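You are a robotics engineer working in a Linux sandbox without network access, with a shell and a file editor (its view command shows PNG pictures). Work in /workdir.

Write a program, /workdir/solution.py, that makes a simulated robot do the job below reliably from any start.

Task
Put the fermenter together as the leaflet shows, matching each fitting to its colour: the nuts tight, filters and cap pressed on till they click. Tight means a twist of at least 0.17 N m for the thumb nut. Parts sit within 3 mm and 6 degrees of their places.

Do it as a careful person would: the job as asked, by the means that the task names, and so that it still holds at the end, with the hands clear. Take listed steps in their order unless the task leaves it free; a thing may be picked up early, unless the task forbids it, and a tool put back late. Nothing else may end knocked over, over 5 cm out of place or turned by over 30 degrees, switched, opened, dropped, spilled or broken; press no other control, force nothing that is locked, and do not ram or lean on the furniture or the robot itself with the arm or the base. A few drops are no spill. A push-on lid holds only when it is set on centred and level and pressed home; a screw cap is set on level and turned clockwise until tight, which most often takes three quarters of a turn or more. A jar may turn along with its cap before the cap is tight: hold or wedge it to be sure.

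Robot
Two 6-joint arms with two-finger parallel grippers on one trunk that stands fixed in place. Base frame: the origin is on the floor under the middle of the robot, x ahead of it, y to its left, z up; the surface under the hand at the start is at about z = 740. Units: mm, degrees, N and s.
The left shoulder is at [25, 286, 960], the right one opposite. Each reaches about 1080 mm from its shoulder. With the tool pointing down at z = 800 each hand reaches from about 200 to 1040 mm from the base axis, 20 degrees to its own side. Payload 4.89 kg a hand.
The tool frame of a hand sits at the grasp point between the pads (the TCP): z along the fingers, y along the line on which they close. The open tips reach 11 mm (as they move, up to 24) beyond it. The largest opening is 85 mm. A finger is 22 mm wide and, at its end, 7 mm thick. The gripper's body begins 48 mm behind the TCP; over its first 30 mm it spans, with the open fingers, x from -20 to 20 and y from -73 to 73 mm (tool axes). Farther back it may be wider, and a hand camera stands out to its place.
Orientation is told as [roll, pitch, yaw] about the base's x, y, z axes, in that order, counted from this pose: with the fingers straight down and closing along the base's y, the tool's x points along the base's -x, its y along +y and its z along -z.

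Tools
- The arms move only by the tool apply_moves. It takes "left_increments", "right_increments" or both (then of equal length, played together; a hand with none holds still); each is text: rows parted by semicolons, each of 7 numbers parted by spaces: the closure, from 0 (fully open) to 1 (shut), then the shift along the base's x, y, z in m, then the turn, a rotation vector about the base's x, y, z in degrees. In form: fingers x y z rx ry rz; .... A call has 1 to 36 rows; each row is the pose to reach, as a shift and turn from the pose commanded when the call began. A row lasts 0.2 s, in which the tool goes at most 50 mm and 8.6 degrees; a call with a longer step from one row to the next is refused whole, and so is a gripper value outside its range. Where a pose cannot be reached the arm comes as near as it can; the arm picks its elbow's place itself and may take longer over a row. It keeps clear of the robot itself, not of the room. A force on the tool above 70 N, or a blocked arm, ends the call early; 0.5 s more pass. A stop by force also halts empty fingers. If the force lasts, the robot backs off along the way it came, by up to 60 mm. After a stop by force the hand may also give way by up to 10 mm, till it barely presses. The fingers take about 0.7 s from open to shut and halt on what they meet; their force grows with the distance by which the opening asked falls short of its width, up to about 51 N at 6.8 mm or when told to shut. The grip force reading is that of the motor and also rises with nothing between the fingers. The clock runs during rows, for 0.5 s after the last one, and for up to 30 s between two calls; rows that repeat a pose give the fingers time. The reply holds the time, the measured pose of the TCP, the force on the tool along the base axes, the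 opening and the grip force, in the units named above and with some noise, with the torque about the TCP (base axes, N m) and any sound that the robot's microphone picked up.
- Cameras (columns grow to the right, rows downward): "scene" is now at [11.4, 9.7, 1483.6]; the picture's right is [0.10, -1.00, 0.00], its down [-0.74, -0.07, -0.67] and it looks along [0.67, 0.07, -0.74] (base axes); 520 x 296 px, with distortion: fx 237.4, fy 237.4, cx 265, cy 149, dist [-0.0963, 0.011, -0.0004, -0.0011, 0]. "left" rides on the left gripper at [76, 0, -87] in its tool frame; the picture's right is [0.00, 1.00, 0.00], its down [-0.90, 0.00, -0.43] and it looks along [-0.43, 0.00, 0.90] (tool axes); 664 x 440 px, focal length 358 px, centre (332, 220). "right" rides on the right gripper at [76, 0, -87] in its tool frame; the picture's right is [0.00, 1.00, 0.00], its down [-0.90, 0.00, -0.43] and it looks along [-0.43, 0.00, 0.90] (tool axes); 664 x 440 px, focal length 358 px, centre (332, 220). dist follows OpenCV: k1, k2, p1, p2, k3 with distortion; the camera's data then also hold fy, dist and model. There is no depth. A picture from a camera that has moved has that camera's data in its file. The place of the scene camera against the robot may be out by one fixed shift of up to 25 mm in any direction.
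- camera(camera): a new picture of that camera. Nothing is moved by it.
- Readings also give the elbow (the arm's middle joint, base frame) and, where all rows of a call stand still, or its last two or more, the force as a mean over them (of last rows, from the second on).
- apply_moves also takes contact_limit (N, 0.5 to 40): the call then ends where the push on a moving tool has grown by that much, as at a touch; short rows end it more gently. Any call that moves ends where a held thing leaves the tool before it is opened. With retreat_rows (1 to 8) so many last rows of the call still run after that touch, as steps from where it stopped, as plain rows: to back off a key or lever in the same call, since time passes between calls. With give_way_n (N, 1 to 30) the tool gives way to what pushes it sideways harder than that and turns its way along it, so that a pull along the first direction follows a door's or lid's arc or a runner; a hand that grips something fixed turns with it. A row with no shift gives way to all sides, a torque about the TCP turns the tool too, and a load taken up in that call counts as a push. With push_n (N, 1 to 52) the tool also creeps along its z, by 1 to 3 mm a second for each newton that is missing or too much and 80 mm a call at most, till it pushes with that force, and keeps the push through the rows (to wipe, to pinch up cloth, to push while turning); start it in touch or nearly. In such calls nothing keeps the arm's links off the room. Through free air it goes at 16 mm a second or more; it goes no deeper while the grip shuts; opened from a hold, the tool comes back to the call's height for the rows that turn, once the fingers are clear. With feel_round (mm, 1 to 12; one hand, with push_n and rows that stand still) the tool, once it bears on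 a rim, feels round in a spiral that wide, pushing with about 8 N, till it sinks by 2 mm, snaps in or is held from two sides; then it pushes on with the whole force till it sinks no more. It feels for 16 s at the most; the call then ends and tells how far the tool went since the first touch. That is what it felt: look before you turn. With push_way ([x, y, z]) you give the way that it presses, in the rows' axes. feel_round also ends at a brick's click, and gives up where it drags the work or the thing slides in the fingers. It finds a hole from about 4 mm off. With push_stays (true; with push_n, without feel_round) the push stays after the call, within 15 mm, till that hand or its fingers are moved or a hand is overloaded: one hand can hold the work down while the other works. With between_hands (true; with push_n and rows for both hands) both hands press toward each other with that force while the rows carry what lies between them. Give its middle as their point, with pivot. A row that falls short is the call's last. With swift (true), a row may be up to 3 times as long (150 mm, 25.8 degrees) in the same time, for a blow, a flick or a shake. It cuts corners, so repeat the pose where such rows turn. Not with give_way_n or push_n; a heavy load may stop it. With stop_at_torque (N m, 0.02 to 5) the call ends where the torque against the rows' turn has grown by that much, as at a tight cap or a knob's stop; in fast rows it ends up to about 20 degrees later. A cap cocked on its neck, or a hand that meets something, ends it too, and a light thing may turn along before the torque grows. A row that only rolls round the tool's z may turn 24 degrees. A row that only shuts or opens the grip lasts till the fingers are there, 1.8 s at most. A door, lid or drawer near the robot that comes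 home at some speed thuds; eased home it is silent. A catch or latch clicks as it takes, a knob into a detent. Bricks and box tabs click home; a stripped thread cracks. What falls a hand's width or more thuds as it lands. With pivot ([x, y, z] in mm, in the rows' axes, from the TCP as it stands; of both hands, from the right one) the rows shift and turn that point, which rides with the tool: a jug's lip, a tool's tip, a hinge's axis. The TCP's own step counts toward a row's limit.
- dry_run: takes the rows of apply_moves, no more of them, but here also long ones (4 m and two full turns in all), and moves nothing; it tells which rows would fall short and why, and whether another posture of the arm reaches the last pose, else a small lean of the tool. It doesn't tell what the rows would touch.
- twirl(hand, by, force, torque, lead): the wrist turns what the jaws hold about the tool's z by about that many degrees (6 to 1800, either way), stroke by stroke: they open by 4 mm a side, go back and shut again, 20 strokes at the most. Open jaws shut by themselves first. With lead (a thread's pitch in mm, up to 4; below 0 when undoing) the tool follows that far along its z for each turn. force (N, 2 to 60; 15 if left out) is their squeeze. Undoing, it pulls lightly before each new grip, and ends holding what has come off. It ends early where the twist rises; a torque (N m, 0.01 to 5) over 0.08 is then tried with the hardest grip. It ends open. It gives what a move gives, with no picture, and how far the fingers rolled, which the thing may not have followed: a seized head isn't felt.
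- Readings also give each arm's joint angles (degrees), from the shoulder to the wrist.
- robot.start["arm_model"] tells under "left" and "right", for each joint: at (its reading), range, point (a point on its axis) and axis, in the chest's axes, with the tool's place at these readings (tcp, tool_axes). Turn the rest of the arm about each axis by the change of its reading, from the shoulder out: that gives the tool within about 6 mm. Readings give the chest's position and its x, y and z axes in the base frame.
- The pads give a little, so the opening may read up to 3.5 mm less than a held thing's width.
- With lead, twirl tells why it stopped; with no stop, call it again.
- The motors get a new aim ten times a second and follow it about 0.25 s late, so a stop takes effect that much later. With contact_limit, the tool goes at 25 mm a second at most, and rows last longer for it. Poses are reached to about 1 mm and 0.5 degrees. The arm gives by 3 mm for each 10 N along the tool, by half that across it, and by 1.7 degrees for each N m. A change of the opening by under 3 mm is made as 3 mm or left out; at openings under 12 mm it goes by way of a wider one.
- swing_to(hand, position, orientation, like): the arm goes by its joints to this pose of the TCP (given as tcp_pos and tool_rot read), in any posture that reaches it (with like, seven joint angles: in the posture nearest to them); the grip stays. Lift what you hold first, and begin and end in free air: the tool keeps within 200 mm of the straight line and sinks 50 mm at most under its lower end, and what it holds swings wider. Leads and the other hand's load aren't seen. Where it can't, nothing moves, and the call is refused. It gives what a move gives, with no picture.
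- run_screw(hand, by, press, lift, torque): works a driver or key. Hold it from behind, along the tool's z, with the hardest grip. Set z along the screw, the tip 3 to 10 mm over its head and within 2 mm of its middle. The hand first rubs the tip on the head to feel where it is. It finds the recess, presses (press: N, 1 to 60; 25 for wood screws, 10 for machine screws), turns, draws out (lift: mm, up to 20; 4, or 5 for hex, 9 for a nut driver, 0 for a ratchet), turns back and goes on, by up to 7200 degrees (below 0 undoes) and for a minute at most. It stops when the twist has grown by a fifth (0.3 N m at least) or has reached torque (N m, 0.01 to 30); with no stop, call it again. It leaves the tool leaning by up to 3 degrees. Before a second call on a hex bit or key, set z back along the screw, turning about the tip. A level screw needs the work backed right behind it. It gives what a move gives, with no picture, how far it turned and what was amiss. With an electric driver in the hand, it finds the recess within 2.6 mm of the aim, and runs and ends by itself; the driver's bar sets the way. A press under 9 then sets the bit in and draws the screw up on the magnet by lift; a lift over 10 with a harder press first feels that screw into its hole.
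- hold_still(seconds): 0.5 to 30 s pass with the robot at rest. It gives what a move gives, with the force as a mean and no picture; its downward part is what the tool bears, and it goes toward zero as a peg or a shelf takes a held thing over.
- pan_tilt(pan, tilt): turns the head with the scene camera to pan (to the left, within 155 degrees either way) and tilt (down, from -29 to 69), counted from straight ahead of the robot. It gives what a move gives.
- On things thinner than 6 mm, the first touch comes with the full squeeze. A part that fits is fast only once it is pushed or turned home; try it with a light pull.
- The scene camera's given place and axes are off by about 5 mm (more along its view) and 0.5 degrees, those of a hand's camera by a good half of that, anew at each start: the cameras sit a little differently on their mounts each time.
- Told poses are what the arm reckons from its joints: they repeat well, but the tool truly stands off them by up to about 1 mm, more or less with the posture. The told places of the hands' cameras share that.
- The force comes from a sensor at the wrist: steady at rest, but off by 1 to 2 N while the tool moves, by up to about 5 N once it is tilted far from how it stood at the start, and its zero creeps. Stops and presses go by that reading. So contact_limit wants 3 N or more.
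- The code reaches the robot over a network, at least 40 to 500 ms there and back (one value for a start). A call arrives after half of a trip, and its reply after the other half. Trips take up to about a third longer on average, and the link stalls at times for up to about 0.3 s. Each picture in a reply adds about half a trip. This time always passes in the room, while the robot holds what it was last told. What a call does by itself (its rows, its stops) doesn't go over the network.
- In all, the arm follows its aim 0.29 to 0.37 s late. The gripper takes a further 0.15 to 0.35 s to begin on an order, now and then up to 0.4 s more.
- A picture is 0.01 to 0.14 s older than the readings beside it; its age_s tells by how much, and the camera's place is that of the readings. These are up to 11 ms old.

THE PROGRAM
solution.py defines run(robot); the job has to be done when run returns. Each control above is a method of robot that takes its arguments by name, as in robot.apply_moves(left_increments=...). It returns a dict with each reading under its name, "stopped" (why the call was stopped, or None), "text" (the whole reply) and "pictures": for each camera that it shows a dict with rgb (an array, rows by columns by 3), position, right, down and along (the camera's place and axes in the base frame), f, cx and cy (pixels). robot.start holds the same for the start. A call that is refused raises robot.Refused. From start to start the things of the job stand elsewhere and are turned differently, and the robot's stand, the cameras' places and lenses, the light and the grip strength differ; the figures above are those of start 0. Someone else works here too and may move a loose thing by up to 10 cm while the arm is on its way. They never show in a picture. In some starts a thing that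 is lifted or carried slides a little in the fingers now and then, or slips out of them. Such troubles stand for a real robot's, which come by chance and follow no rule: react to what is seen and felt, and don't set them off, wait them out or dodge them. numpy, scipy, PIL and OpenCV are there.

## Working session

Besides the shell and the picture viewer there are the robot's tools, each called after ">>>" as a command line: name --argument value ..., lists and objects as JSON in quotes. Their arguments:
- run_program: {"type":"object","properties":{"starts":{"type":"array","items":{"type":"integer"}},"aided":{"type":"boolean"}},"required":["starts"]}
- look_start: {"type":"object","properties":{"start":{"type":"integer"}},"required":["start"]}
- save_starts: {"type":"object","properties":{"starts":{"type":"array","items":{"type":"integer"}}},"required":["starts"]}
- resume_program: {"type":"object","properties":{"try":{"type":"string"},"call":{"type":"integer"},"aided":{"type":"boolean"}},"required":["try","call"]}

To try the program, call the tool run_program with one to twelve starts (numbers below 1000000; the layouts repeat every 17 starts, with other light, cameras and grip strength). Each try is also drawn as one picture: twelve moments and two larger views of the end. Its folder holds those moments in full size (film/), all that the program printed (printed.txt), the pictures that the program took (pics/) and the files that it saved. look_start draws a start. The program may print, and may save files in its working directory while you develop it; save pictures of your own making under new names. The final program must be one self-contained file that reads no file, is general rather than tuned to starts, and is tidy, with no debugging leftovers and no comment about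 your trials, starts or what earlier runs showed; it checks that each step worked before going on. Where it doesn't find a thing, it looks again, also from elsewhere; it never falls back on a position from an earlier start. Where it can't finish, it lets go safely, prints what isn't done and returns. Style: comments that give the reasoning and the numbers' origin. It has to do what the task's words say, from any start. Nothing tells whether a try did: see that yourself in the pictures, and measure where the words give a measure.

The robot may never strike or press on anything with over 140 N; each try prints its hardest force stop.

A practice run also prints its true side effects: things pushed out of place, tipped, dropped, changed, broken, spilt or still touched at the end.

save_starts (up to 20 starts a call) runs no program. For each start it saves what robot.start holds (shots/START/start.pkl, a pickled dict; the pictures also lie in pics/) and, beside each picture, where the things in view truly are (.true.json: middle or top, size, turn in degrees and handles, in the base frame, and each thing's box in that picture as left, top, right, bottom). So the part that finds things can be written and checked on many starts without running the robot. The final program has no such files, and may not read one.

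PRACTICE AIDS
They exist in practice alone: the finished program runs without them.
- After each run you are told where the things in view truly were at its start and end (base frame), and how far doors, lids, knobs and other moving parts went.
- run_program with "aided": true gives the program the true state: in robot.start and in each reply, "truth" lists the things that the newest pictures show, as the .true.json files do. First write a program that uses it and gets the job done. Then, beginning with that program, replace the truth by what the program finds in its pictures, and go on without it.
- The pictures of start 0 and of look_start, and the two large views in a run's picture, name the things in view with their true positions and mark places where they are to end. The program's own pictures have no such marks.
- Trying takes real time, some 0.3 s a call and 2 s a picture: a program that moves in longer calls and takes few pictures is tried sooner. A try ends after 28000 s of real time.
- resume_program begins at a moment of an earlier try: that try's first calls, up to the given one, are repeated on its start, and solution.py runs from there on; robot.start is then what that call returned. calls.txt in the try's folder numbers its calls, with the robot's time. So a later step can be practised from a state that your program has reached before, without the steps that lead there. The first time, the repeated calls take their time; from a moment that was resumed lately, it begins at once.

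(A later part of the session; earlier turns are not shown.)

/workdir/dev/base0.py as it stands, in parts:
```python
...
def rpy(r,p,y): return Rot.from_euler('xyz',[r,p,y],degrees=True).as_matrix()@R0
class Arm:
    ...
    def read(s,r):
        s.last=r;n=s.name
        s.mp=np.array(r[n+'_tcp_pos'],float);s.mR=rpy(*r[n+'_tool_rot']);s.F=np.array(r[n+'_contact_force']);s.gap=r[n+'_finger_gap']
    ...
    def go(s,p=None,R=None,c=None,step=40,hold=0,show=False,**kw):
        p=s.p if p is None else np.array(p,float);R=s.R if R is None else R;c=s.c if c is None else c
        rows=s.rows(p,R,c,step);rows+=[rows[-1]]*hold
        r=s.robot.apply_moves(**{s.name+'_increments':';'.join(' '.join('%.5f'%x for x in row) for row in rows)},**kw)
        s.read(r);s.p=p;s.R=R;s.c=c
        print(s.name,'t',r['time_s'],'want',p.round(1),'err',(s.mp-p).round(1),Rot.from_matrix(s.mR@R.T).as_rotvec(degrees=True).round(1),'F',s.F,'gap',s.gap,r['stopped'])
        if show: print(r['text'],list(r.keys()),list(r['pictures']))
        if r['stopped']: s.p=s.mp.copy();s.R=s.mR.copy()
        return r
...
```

>>> run_program --starts '[0]' --aided true

```text
start 0: the program ran to its end; ended at 29 s after 22 calls; force stops 0; side effects: none; picture: runs/003_start0/film.png
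truly, at the start (base frame, mm): fermenter stand middle [724.0, 82.0, 811.0], turned -94.0 degrees; glass vessel middle [822.0, 243.0, 790.0], turned -9.0 degrees; baffle cage middle [822.0, 465.0, 785.0], turned -174.0 degrees; stirrer middle [867.0, 43.0, 758.0], turned -18.0 degrees; gasket middle [627.0, 306.0, 745.0], turned -16.0 degrees; head plate middle [628.0, 491.0, 756.0], turned -153.0 degrees; exhaust cooler middle [773.0, -124.0, 871.0], turned -75.0 degrees; acidity probe middle [784.0, -166.0, 831.0], turned -75.0 degrees; sampling pipe middle [795.0, -209.0, 832.0], turned -75.0 degrees; temperature probe middle [806.0, -251.0, 830.0], turned -75.0 degrees; oxygen probe middle [818.0, -294.0, 831.0], turned -75.0 degrees; air pipe middle [829.0, -336.0, 822.0], turned -75.0 degrees; stirrer motor middle [597.0, -126.0, 783.0], turned -173.0 degrees; thumb nut middle [525.0, -50.0, 749.0], turned 64.0 degrees; thumb nut middle [539.0, -181.0, 749.0], turned -165.0 degrees; thumb nut middle [688.0, -268.0, 749.0], turned 60.0 degrees
truly, at the end (base frame, mm): fermenter stand middle [724.0, 82.0, 811.0], turned -94.0 degrees; glass vessel middle [822.0, 243.0, 790.0], turned -9.0 degrees; baffle cage middle [822.0, 465.0, 785.0], turned -174.0 degrees; stirrer middle [867.0, 43.0, 758.0], turned -18.0 degrees; gasket middle [627.0, 306.0, 745.0], turned -16.0 degrees; head plate middle [628.0, 491.0, 756.0], turned -153.0 degrees; exhaust cooler middle [773.0, -124.0, 871.0], turned -75.0 degrees; acidity probe middle [784.0, -166.0, 831.0], turned -75.0 degrees; sampling pipe middle [795.0, -209.0, 832.0], turned -75.0 degrees; temperature probe middle [806.0, -251.0, 830.0], turned -75.0 degrees; oxygen probe middle [818.0, -294.0, 831.0],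 turned -75.0 degrees; air pipe middle [829.0, -336.0, 822.0], turned -75.0 degrees; stirrer motor middle [597.0, -126.0, 783.0], turned -173.0 degrees; thumb nut middle [525.0, -50.0, 749.0], turned 64.0 degrees; thumb nut middle [539.0, -181.0, 749.0], turned -165.0 degrees; thumb nut middle [688.0, -268.0, 749.0], turned 60.0 degrees
'exhaust cooler', 'centre': [773.0, -124.0, 871.0], 'size': [20.0, 20.0, 90.0], 'yaw': -75.0, 'tilt': 0, 'foot_top_z': [826.0, 916.0]}, {'name': 'acidity probe', 'centre': [784.0, -166.0, 831.0], 'size': [18.0, 18.0, 145.0], 'yaw': -75.0, 'tilt': 0, 'foot_top_z': [758.0, 903.0]}, {'name': 'sampling pipe', 'centre': [795.0, -209.0, 832.0], 'size': [18.0, 18.0, 124.0], 'yaw': -75.0, 'tilt': 0, 'foot_top_z': [770.0, 894.0]}, {'name': 'temperature probe', 'centre': [806.0, -251.0, 830.0], 'size': [18.0, 18.0, 135.0], 'yaw': -75.0, 'tilt': 0, 'foot_top_z': [762.0, 897.0]}, {'name': 'oxygen probe', 'centre': [818.0, -294.0, 831.0], 'size': [18.0, 18.0, 145.0], 'yaw': -75.0, 'tilt': 0, 'foot_top_z': [758.0, 903.0]}, {'name': 'air pipe', 'centre': [829.0, -336.0, 822.0], 'size': [18.0, 18.0, 144.0], 'yaw': -75.0, 'tilt': 0, 'foot_top_z': [750.0, 894.0]}, {'name': 'stirrer motor', 'centre': [597.0, -126.0, 783.0], 'size': [34.0, 34.0, 86.0], 'yaw': -173.0, 'tilt': 0, 'foot_top_z': [740.0, 826.0]}, {'name': 'thumb nut', 'centre': [525.0, -50.0, 749.0], 'size': [24.0, 24.0, 18.0], 'yaw': 64.0, 'tilt': 0, 'foot_top_z': [740.0, 758.0]}, {'name': 'thumb nut', 'centre': [539.0, -181.0, 749.0], 'size': [24.0, 24.0, 18.0], 'yaw': -165.0, 'tilt': 0, 'foot_top_z': [740.0, 758.0]}, {'name': 'thumb nut', 'centre': [688.0, -268.0, 749.0], 'size': [24.0, 24.0, 18.0], 'yaw': 60.0, 'tilt': 0, 'foot_top_z': [740.0, 758.0]}]
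left t 7.2 want [ 965.2  -25.3 1021. ] err [-0.5  0.1 -0.5] [ 0.1 -0.   0.1] F [-1.1  1.4  0.4] gap 85.3 None
left t 9.3 want [ 976.2  104.7 1021. ] err [-0.3  0.3  0.6] [-0.  -0.2 -0. ] F [-1.1  1.1  0.9] gap 85.3 None
left t 11.3 want [ 987.3  234.7 1021. ] err [-0.3 -0.4  0.6] [-0.  -0.2 -0. ] F [-0.9  1.5  0. ] gap 85.3 None
left t 14.0 want [951.9 -26.1 944.6] err [-0.4  0.3  0.4] [-0.2 -0.1  0.2] F [-0.2  1.2  0.7] gap 85.3 None
left t 16.2 want [963.  103.9 944.6] err [0.2 0.4 0.4] [-0.2 -0.2  0.1] F [-0.4  0.4  0.6] gap 85.3 None
left t 18.2 want [974.  233.9 944.6] err [0.3 0.2 0.4] [-0.2 -0.2  0.1] F [-0.7  0.2  0. ] gap 85.3 None
left t 21.2 want [940.  -27.  887.6] err [ 2.2 23.6  4.8] [-0.2 -2.3  0.2] F [-0.5  0.5  0.4] gap 85.3 None
left t 24.1 want [951.  103.  887.6] err [ 2.8 22.7  4.8] [-0.2 -2.3  0.2] F [0.4 0.1 0.9] gap 85.3 None
left t 26.2 want [962.1 233.  887.6] err [ 2.  23.1  5.3] [-0.2 -2.3  0.2] F [ 0.2 -1.   0.9] gap 85.3 None
left t 29.4 want [ 700.  300. 1100.] err [ 2.4 23.1  4.8] [-0.2 -2.4  0.1] F [ 0.3 -0.2  0.4] gap 85.3 None
```

```bash
cd /workdir; ls runs/003_start0 runs/003_start0/pics; cut -c1-400 runs/003_start0/printed.txt | head -60; cut -c1-200 runs/003_start0/calls.txt
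```

```text
runs/003_start0:
calls.txt
film
film.png
pics
printed.txt
solution.py

runs/003_start0/pics:
000_left.json
000_left.png
000_right.json
000_right.png
000_scene.json
000_scene.png
003_left.json
003_left.png
006_left.json
006_left.png
008_left.json
008_left.png
010_left.json
010_left.png
013_left.json
013_left.png
015_left.json
015_left.png
017_left.json
017_left.png
020_left.json
020_left.png
022_left.json
022_left.png
025_left.json
025_left.png
right t 2.0 want [ 600. -450. 1100.] err [-0.5  0.2  0.4] [ 0.1 -0.1 -0. ] F [ 0.2  0.  -0.1] gap 85.3 None
time_s: 2.0
left_tcp_pos: [538.3, 156.5, 1114.3]
left_tool_rot: [0.0, 0.0, 0.0]
left_contact_force: [0.4, -0.6, 0.0]
left_ft_torque: [0.1, 0.03, 0.03]
left_finger_gap: 85.3
left_gripper_force: 0.0
left_joint angles: [14.6, 5.1, 0.0, 88.8, 94.0, 90.0, 14.6]
left_elbow: [95.0, 404.0, 1383.0]
right_tcp_pos: [599.5, -449.8, 1100.4]
right_tool_rot: [0.1, 0.0, 0.0]
right_contact_force: [0.2, 0.0, -0.1]
right_ft_torque: [0.0, 0.04, 0.01]
right_finger_gap: 85.3
right_gripper_force: 0.1
right_joint angles: [-17.6, 4.5, 0.0, 91.5, 96.1, 89.8, -17.6]
right_elbow: [94.1, -422.9, 1384.0]
right joints allow a turn about the tool's z of: [190.0, -150.0]
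chest position: [-0.0, 0.0, 959.9]
chest axes: [[1.0, -0.0001, 0.0], [0.0001, 1.0, 0.0], [0.0, 0.0, 1.0]]
head pan, tilt: [5.7, 48.0] ['stopped', 'text', 'time_s', 'left_tcp_pos', 'left_tool_rot', 'left_contact_force', 'left_ft_torque', 'left_finger_gap', 'left_gripper_force', 'left_joint angles', 'left_elbow', 'right_tcp_pos', 'right_tool_rot', 'right_contact_force', 'right_ft_torque', 'right_finger_gap', 'right_gripper_force', 'right_joint angles', 'right_elbow', "right joints allow a turn about the
left t 4.5 want [814.8 117.1 987.1] err [-0.4  0.4  0.4] [-0.1  0.2 -0.1] F [-1.1  0.9  0.3] gap 85.3 None
taken dict_keys(['stopped', 'text', 'taken', 'truth', 'pictures']) [{'name': 'fermenter stand', 'centre': [724.0, 82.0, 811.0], 'size': [170.0, 156.0, 142.0], 'yaw': -94.0, 'tilt': 0, 'foot_top_z': [740.0, 883.0]}, {'name': 'glass vessel', 'centre': [822.0, 243.0, 790.0], 'size': [114.0, 114.0, 100.0], 'yaw': -9.0, 'tilt': 0, 'foot_top_z': [740.0, 840.0]}, {'name': 'baffle cage', 'centre': [822.0,
left t 7.2 want [ 965.2  -25.3 1021. ] err [-0.5  0.1 -0.5] [ 0.1 -0.   0.1] F [-1.1  1.4  0.4] gap 85.3 None
left t 9.3 want [ 976.2  104.7 1021. ] err [-0.3  0.3  0.6] [-0.  -0.2 -0. ] F [-1.1  1.1  0.9] gap 85.3 None
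left t 11.3 want [ 987.3  234.7 1021. ] err [-0.3 -0.4  0.6] [-0.  -0.2 -0. ] F [-0.9  1.5  0. ] gap 85.3 None
left t 14.0 want [951.9 -26.1 944.6] err [-0.4  0.3  0.4] [-0.2 -0.1  0.2] F [-0.2  1.2  0.7] gap 85.3 None
left t 16.2 want [963.  103.9 944.6] err [0.2 0.4 0.4] [-0.2 -0.2  0.1] F [-0.4  0.4  0.6] gap 85.3 None
left t 18.2 want [974.  233.9 944.6] err [0.3 0.2 0.4] [-0.2 -0.2  0.1] F [-0.7  0.2  0. ] gap 85.3 None
left t 21.2 want [940.  -27.  887.6] err [ 2.2 23.6  4.8] [-0.2 -2.3  0.2] F [-0.5  0.5  0.4] gap 85.3 None
left t 24.1 want [951.  103.  887.6] err [ 2.8 22.7  4.8] [-0.2 -2.3  0.2] F [0.4 0.1 0.9] gap 85.3 None
left t 26.2 want [962.1 233.  887.6] err [ 2.  23.1  5.3] [-0.2 -2.3  0.2] F [ 0.2 -1.   0.9] gap 85.3 None
left t 29.4 want [ 700.  300. 1100.] err [ 2.4 23.1  4.8] [-0.2 -2.4  0.1] F [ 0.3 -0.2  0.4] gap 85.3 None
1 2.0 s apply_moves
2 4.5 s apply_moves
3 4.7 s camera
4 7.2 s apply_moves
5 7.5 s camera
6 9.3 s apply_moves
7 9.5 s camera
8 11.3 s apply_moves
9 11.6 s camera
10 14.0 s apply_moves
11 14.2 s camera
12 16.2 s apply_moves
13 16.4 s camera
14 18.2 s apply_moves
15 18.5 s camera
16 21.2 s apply_moves
17 21.4 s camera
18 24.1 s apply_moves
19 24.4 s camera
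20 26.2 s apply_moves
21 26.4 s camera
22 29.4 s apply_moves
```

View /workdir/runs/003_start0/film.png

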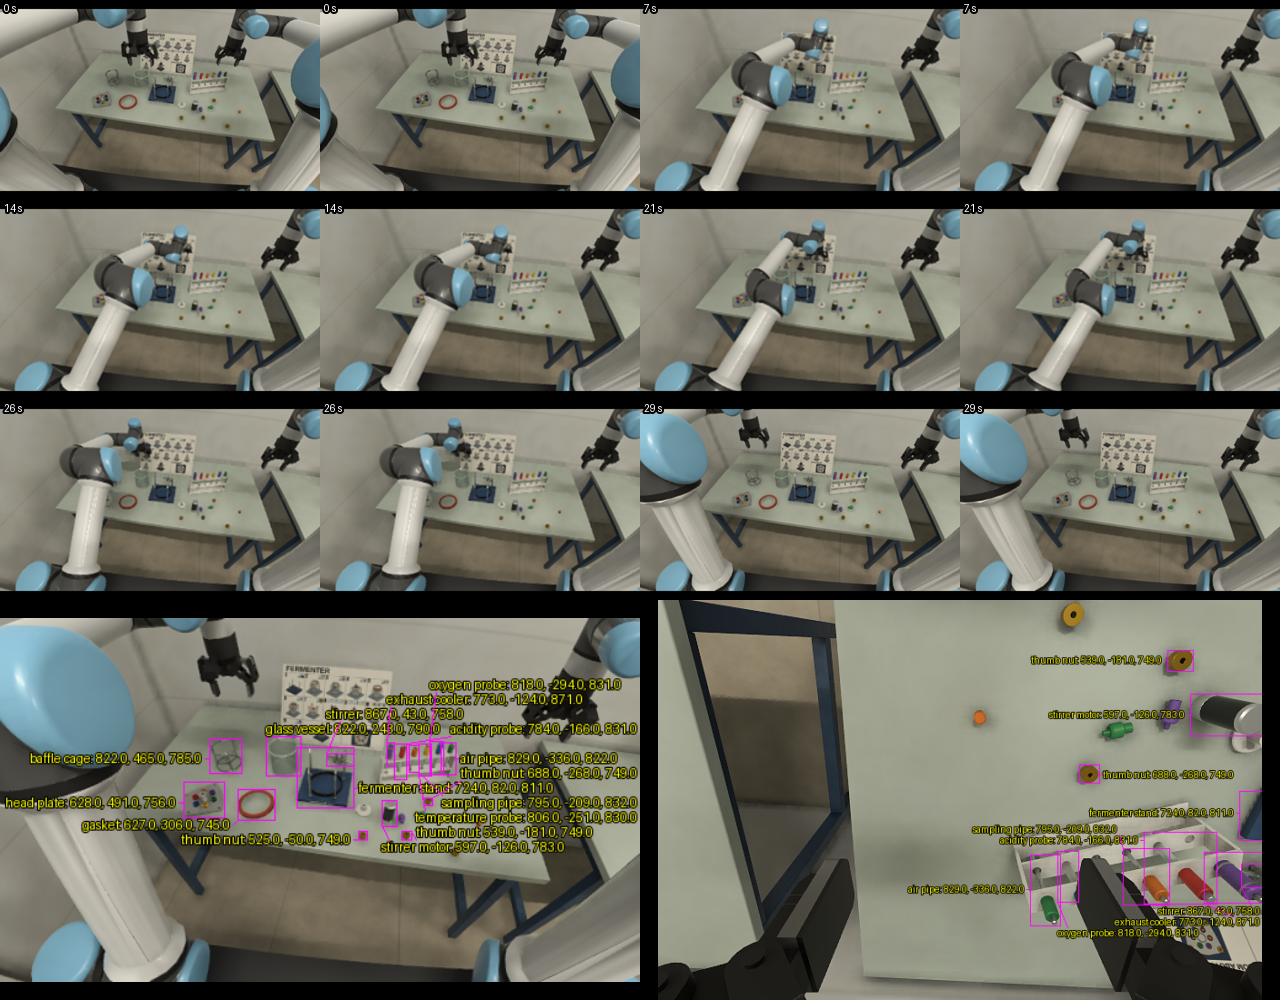

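```bash
cd /workdir; cat > dev/tile.py <<'E'
import sys,cv2,numpy as np,glob,os
# tile.py out cols scale flip files...
out,cols,sc,flip=sys.argv[1],int(sys.argv[2]),float(sys.argv[3]),int(sys.argv[4])
ims=[]
for f in sys.argv[5:]:
    crop=None
    if '@' in f: f,crop=f.split('@');crop=[int(x) for x in crop.split(',')]
    im=cv2.imread(f)
    if crop: im=im[crop[1]:crop[3],crop[0]:crop[2]]
    if flip: im=im[::-1,::-1].copy()
    im=cv2.resize(im,None,fx=sc,fy=sc,interpolation=cv2.INTER_CUBIC if sc>1 else cv2.INTER_AREA)
    cv2.putText(im,os.path.basename(f)[:-4],(3,14),0,.5,(0,255,255),1)
    ims.append(im)
h=max(i.shape[0] for i in ims);w=max(i.shape[1] for i in ims)
ims=[cv2.copyMakeBorder(i,0,h-i.shape[0],0,w-i.shape[1],0) for i in ims]
while len(ims)%cols: ims.append(ims[0]*0)
cv2.imwrite(out,np.vstack([np.hstack(ims[i:i+cols]) for i in range(0,len(ims),cols)]))
E
P=runs/003_start0/pics; python3 dev/tile.py v/a.png 1 2.5 1 $P/003_left.png;  python3 dev/tile.py v/b.png 3 1 1 $P/0{10,08,06,17,15,13,25,22,20}_left.png
```

```text
(no output)
```

View /workdir/v/a.png

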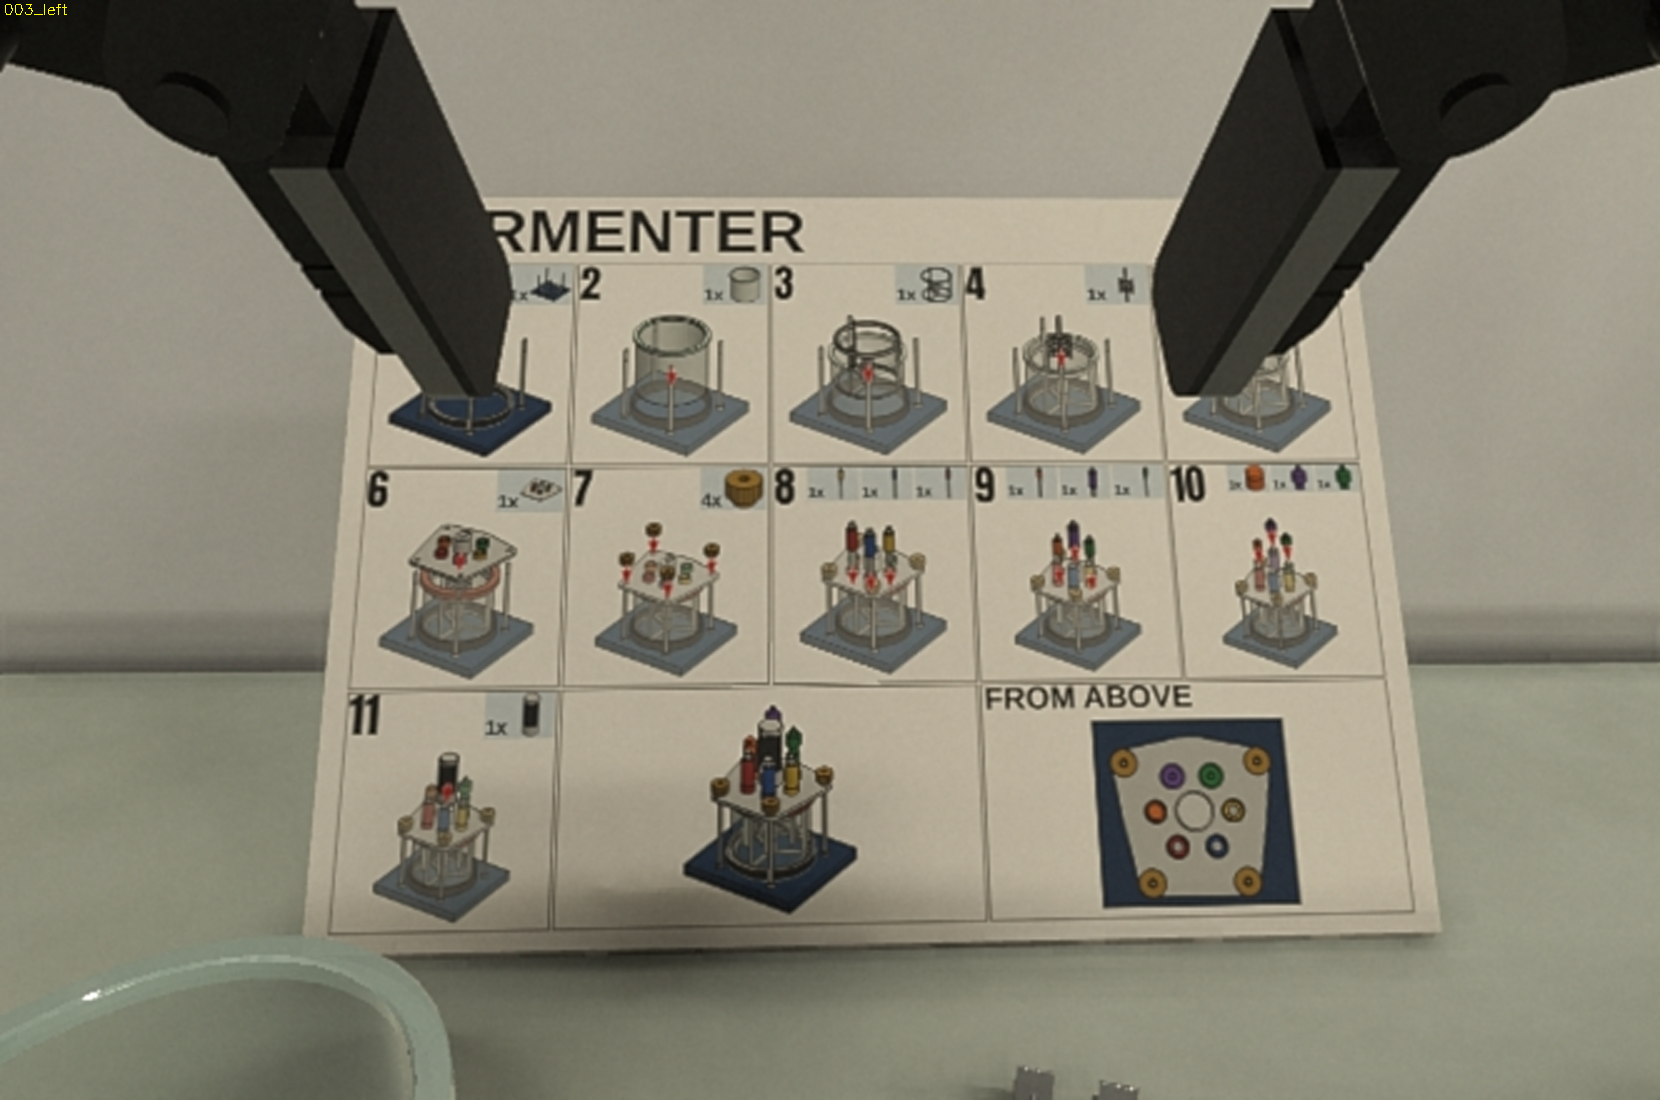

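View /workdir/v/b.png

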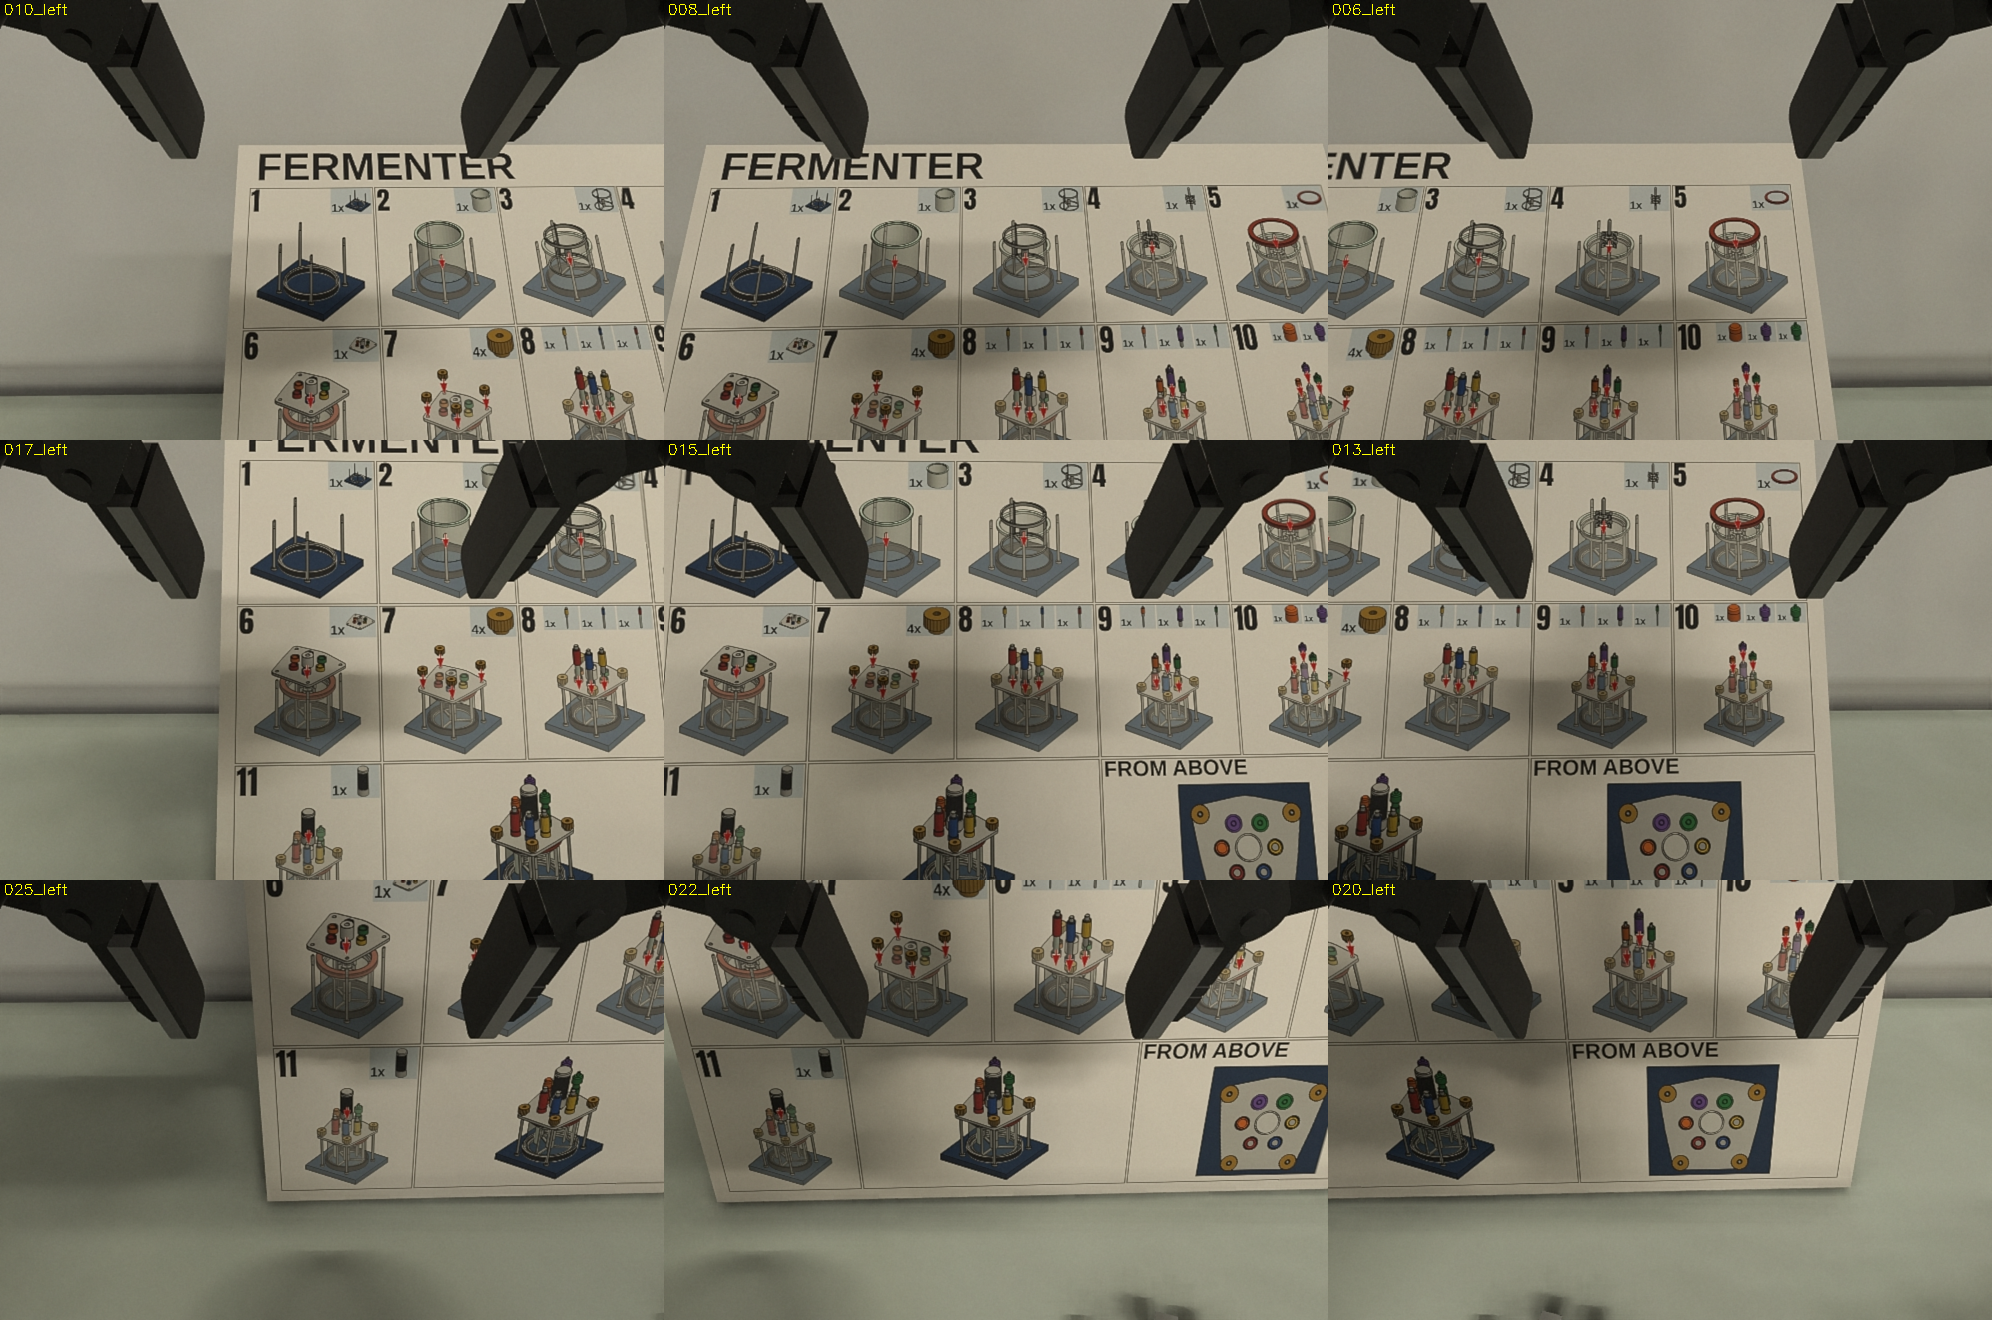

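```bash
cd /workdir
python3 - <<'E'
s=open('dev/base0.py').read()
s=s.replace("if r['stopped']: s.p","if r['stopped'] or np.linalg.norm(s.mp-p)>3: s.p")
open('dev/base0.py','w').write(s)
E
cat dev/base0.py - > solution.py <<'E'
def view(a,t,d,elev,yaw,up=1000):
    # elev: camera tilt from straight down
    R=rpy(0,25.6-elev,yaw)
    al=R@np.array([-0.4314,0,0.9022]);p=np.array(t)-al*d-R@np.array([76,0,-87.])
    if np.linalg.norm(p[:2]-a.p[:2])>10:
        if a.p[2]<up: a.go([*a.p[:2],up])
        a.go([p[0],p[1],max(up,p[2])],R)
    a.go(p,R)
    a.robot.camera(camera=a.name)
def run(robot):
    L=Arm(robot,'left');R=Arm(robot,'right')
    R.go([600,-450,1100])
    for t,d,e,y in [((724,82,800),260,0,0),((724,82,810),260,55,0),((724,82,810),260,55,-70),((867,43,758),190,20,0),
      ((822,243,800),220,0,0),((822,243,800),200,60,0),((822,465,790),200,0,0),((822,465,790),200,60,0),((822,465,790),200,40,40),
      ((628,491,756),170,0,0),((628,491,756),170,55,0),((628,491,756),170,55,90),((627,306,745),170,0,0),((627,306,745),170,55,0)]:
        view(L,t,d,e,y)
    L.go([*L.p[:2],1050]);L.go([600,450,1100],rpy(0,0,0))
    for t,d,e,y in [((609,-422,748),150,0,0),((609,-422,748),150,60,0),((627,-238,750),150,0,0),((627,-238,750),150,55,-10),((539,-181,749),150,0,0),((539,-181,749),150,65,0),
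      ((597,-126,783),170,65,0),((637,-54,750),220,0,0),((637,-54,755),170,60,0),((800,-230,850),250,0,15),((800,-230,840),230,70,15),((778,-145,880),150,75,15),((801,-230,880),150,75,15),((823,-315,880),150,75,15)]:
        view(R,t,d,e,y)
    R.go([*R.p[:2],1050])
E
P=runs/003_start0/pics; python3 dev/tile.py v/a.png 3 6 1 $P/013_left.png@315,380,400,430 $P/013_left.png@175,240,275,285 $P/017_left.png@130,230,220,285 $P/017_left.png@270,70,350,120 $P/015_left.png@240,380,300,430  $P/022_left.png@290,200,380,270
```

```text
(no output)
```

>>> run_program --starts '[0]' --aided true

```text
start 0: the program ran to its end; ended at 181 s after 114 calls; force stops 1, the hardest at 94 N; side effects: none; picture: runs/004_start0/film.png
truly, at the start (base frame, mm): fermenter stand middle [724.0, 82.0, 811.0], turned -94.0 degrees; glass vessel middle [822.0, 243.0, 790.0], turned -9.0 degrees; baffle cage middle [822.0, 465.0, 785.0], turned -174.0 degrees; stirrer middle [867.0, 43.0, 758.0], turned -18.0 degrees; gasket middle [627.0, 306.0, 745.0], turned -16.0 degrees; head plate middle [628.0, 491.0, 756.0], turned -153.0 degrees; exhaust cooler middle [773.0, -124.0, 871.0], turned -75.0 degrees; acidity probe middle [784.0, -166.0, 831.0], turned -75.0 degrees; sampling pipe middle [795.0, -209.0, 832.0], turned -75.0 degrees; temperature probe middle [806.0, -251.0, 830.0], turned -75.0 degrees; oxygen probe middle [818.0, -294.0, 831.0], turned -75.0 degrees; air pipe middle [829.0, -336.0, 822.0], turned -75.0 degrees; stirrer motor middle [597.0, -126.0, 783.0], turned -173.0 degrees; thumb nut middle [525.0, -50.0, 749.0], turned 64.0 degrees; thumb nut middle [539.0, -181.0, 749.0], turned -165.0 degrees; thumb nut middle [688.0, -268.0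, 749.0], turned 60.0 degrees
truly, at the end (base frame, mm): fermenter stand middle [724.0, 82.0, 811.0], turned -94.0 degrees; glass vessel middle [822.0, 243.0, 790.0], turned -9.0 degrees; baffle cage middle [822.0, 465.0, 785.0], turned -174.0 degrees; stirrer middle [867.0, 43.0, 758.0], turned -18.0 degrees; gasket middle [627.0, 306.0, 745.0], turned -16.0 degrees; head plate middle [628.0, 491.0, 756.0], turned -153.0 degrees; exhaust cooler middle [773.0, -124.0, 871.0], turned -75.0 degrees; acidity probe middle [784.0, -166.0, 831.0], turned -75.0 degrees; sampling pipe middle [795.0, -209.0, 832.0], turned -75.0 degrees; temperature probe middle [806.0, -251.0, 830.0], turned -75.0 degrees; oxygen probe middle [818.0, -294.0, 831.0], turned -75.0 degrees; air pipe middle [829.0, -336.0, 822.0], turned -75.0 degrees; stirrer motor middle [597.0, -126.0, 783.0], turned -173.0 degrees; thumb nut middle [525.0, -50.0, 749.0], turned 64.0 degrees; thumb nut middle [539.0, -181.0, 749.0], turned -165.0 degrees; thumb nut middle [688.0, -268.0, 749.0], turned 60.0 degrees
 [-0.9 -0.6 -0.1] gap 85.3 None
right t 142.8 want [ 556.9 -126.  1000. ] err [-0.4  0.3 -0.3] [-0.1  0.2 -0.4] F [-1.  -0.5 -0.3] gap 85.3 None
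right t 145.5 want [ 668.1  -54.  1000. ] err [-0.2  0.7 -0.9] [-0.4  0.1 -0.2] F [-0.3  0.2  0.5] gap 85.3 None
right t 147.2 want [668.1 -54.  858.7] err [ 0.1  0.4 -1.1] [-0.4  0.3 -0.2] F [-0.1  0.   0.8] gap 85.3 None
right t 149.2 want [ 668.1  -54.  1000. ] err [-0.5  0.5 -1.2] [-0.4  0.1 -0.2] F [-0.3  0.1  0.3] gap 85.3 None
right t 151.7 want [ 601.7  -54.  1000. ] err [ 0.2 -0.7 -0.6] [ 0.   0.1 -0.3] F [-0.6 -0.3 -0.3] gap 85.3 None
right t 153.6 want [601.7 -54.  811.3] err [-0.1  0.3 -1.2] [-0.2  0.2 -0.3] F [-0.9  0.1  0.4] gap 85.3 None
right t 155.9 want [ 601.7  -54.  1000. ] err [ 0.1  0.2 -1.5] [-0.1  0.3 -0.3] F [-0.7 -0.1 -0.6] gap 85.3 None
right t 158.6 want [ 830.1 -221.9 1000. ] err [-20.4  14.   -1.6] [ 0.3 -5.2 -1.1] F [-0.2  0.   0.2] gap 85.3 None
right t 159.7 want [ 830.1 -221.9  988.7] err [-20.4  13.    9.5] [ 0.2 -5.1 -1. ] F [0.  0.5 0.1] gap 85.3 None
right t 161.2 want [ 809.7 -208.9 1000. ] err [ 0.1 -0.1 -0.7] [ 0.  -0.1 -0. ] F [0.1 0.3 0.2] gap 85.3 None
right t 163.9 want [ 702.5 -256.1 1000. ] err [-0.5 -0.4  0.2] [ 0.  -0.  -0.1] F [-1.3 -0.3  0.1] gap 85.3 None
right t 165.4 want [ 702.5 -256.1  909.9] err [-0.5 -0.2 -0.2] [0. 0. 0.] F [-1.2 -0.2  0. ] gap 85.3 None
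right t 167.3 want [ 702.5 -256.1 1000. ] err [ 0.4 -0.3  0.2] [ 0.   0.1 -0. ] F [-1.2 -0.5 -0.4] gap 85.3 None
right t 168.8 want [ 749.7 -152.6 1000. ] err [-0.5  0.2  0. ] [ 0.3  0.1 -0.1] F [-1.6 -0.5 -0.2] gap 85.3 None
right t 170.1 want [ 749.7 -152.6  920. ] err [ 0.   0.2 -0.7] [ 0.3 -0.  -0. ] F [-0.9 -0.3 -0.1] gap 85.3 None
right t 171.7 want [ 749.7 -152.6 1000. ] err [ 0.3 -0.  -0.3] [ 0.3  0.1 -0. ] F [-1.1  0.  -0.2] gap 85.3 None
right t 173.2 want [ 772.7 -237.6 1000. ] err [-0.1 -0.3 -0.6] [ 0.3 -0.  -0. ] F [-1.5 -0.4 -0.3] gap 85.3 None
right t 174.5 want [ 772.7 -237.6  920. ] err [0.  0.5 0.3] [ 0.4 -0.1 -0. ] F [-1.6 -0.1  0. ] gap 85.3 None
right t 176.2 want [ 772.7 -237.6 1000. ] err [ 0.1  0.2 -0.9] [ 0.3  0.2 -0. ] F [-1.4 -0.4 -0.7] gap 85.3 None
right t 177.7 want [ 794.7 -322.6 1000. ] err [-0.3  0.2 -0.1] [0.4 0.  0.1] F [-1.6 -0.4  0.1] gap 85.3 None
right t 178.9 want [ 794.7 -322.6  920. ] err [ 0.1  0.1 -0.2] [ 0.3 -0.  -0. ] F [-1.5 -0.4  0.5] gap 85.3 None
right t 181.0 want [ 794.7 -322.6 1050. ] err [-0.1 -0.2 -0.3] [ 0.3  0.1 -0. ] F [-1.2 -0.3 -0.5] gap 85.3 None
```

View /workdir/v/a.png

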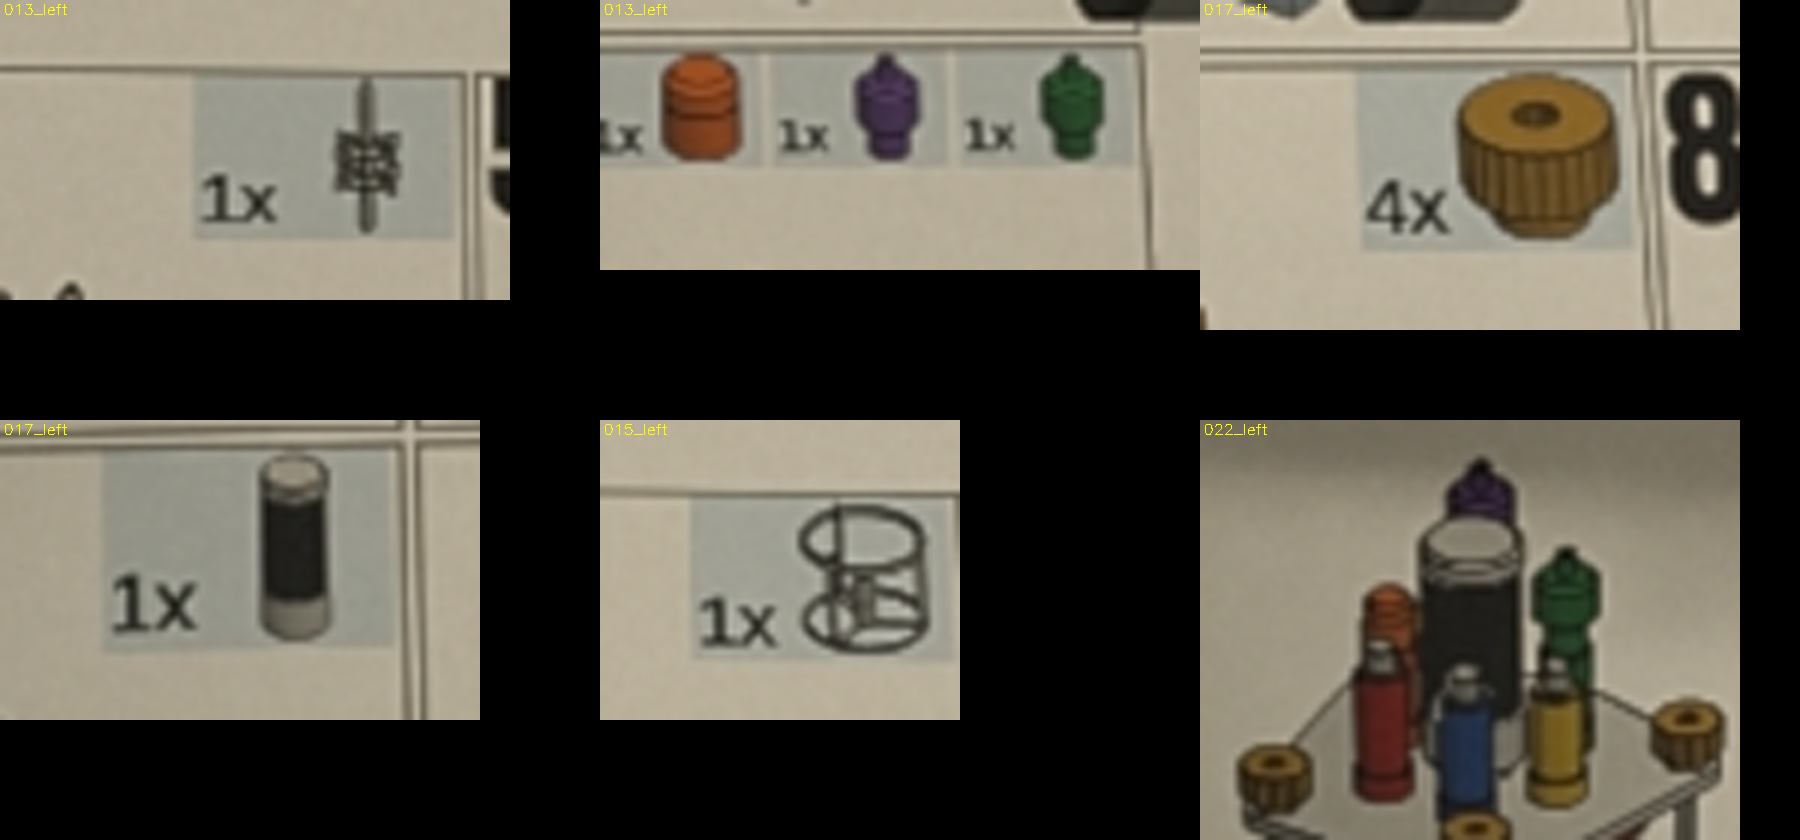

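```bash
cd /workdir; grep -v "None$" runs/004_start0/printed.txt | cut -c1-400; P=runs/004_start0/pics; L=($(ls $P/*_left.png | tail -n +2)); R=($(ls $P/*_right.png | tail -n +2)); echo ${#L[@]} ${#R[@]}; python3 dev/tile.py v/a.png 3 1 1 ${L[@]:0:9};  python3 dev/tile.py v/b.png 3 1 1 ${L[@]:9:5} ${R[@]:0:4}; python3 dev/tile.py v/c.png 3 1 1 ${R[@]:5:9}
```

```text
right t 127.8 want [ 570.1 -181.   787.7] err [-0.5  0.3 20.7] [0.4 0.3 0.2] F [-1.2 -0.8  4.2] gap 85.3 stopped in row 6 (right hand): the force on the tool passed its limit at 94 N (the readings are from after the stop); the commanded pose is now the measured one
14 14
```

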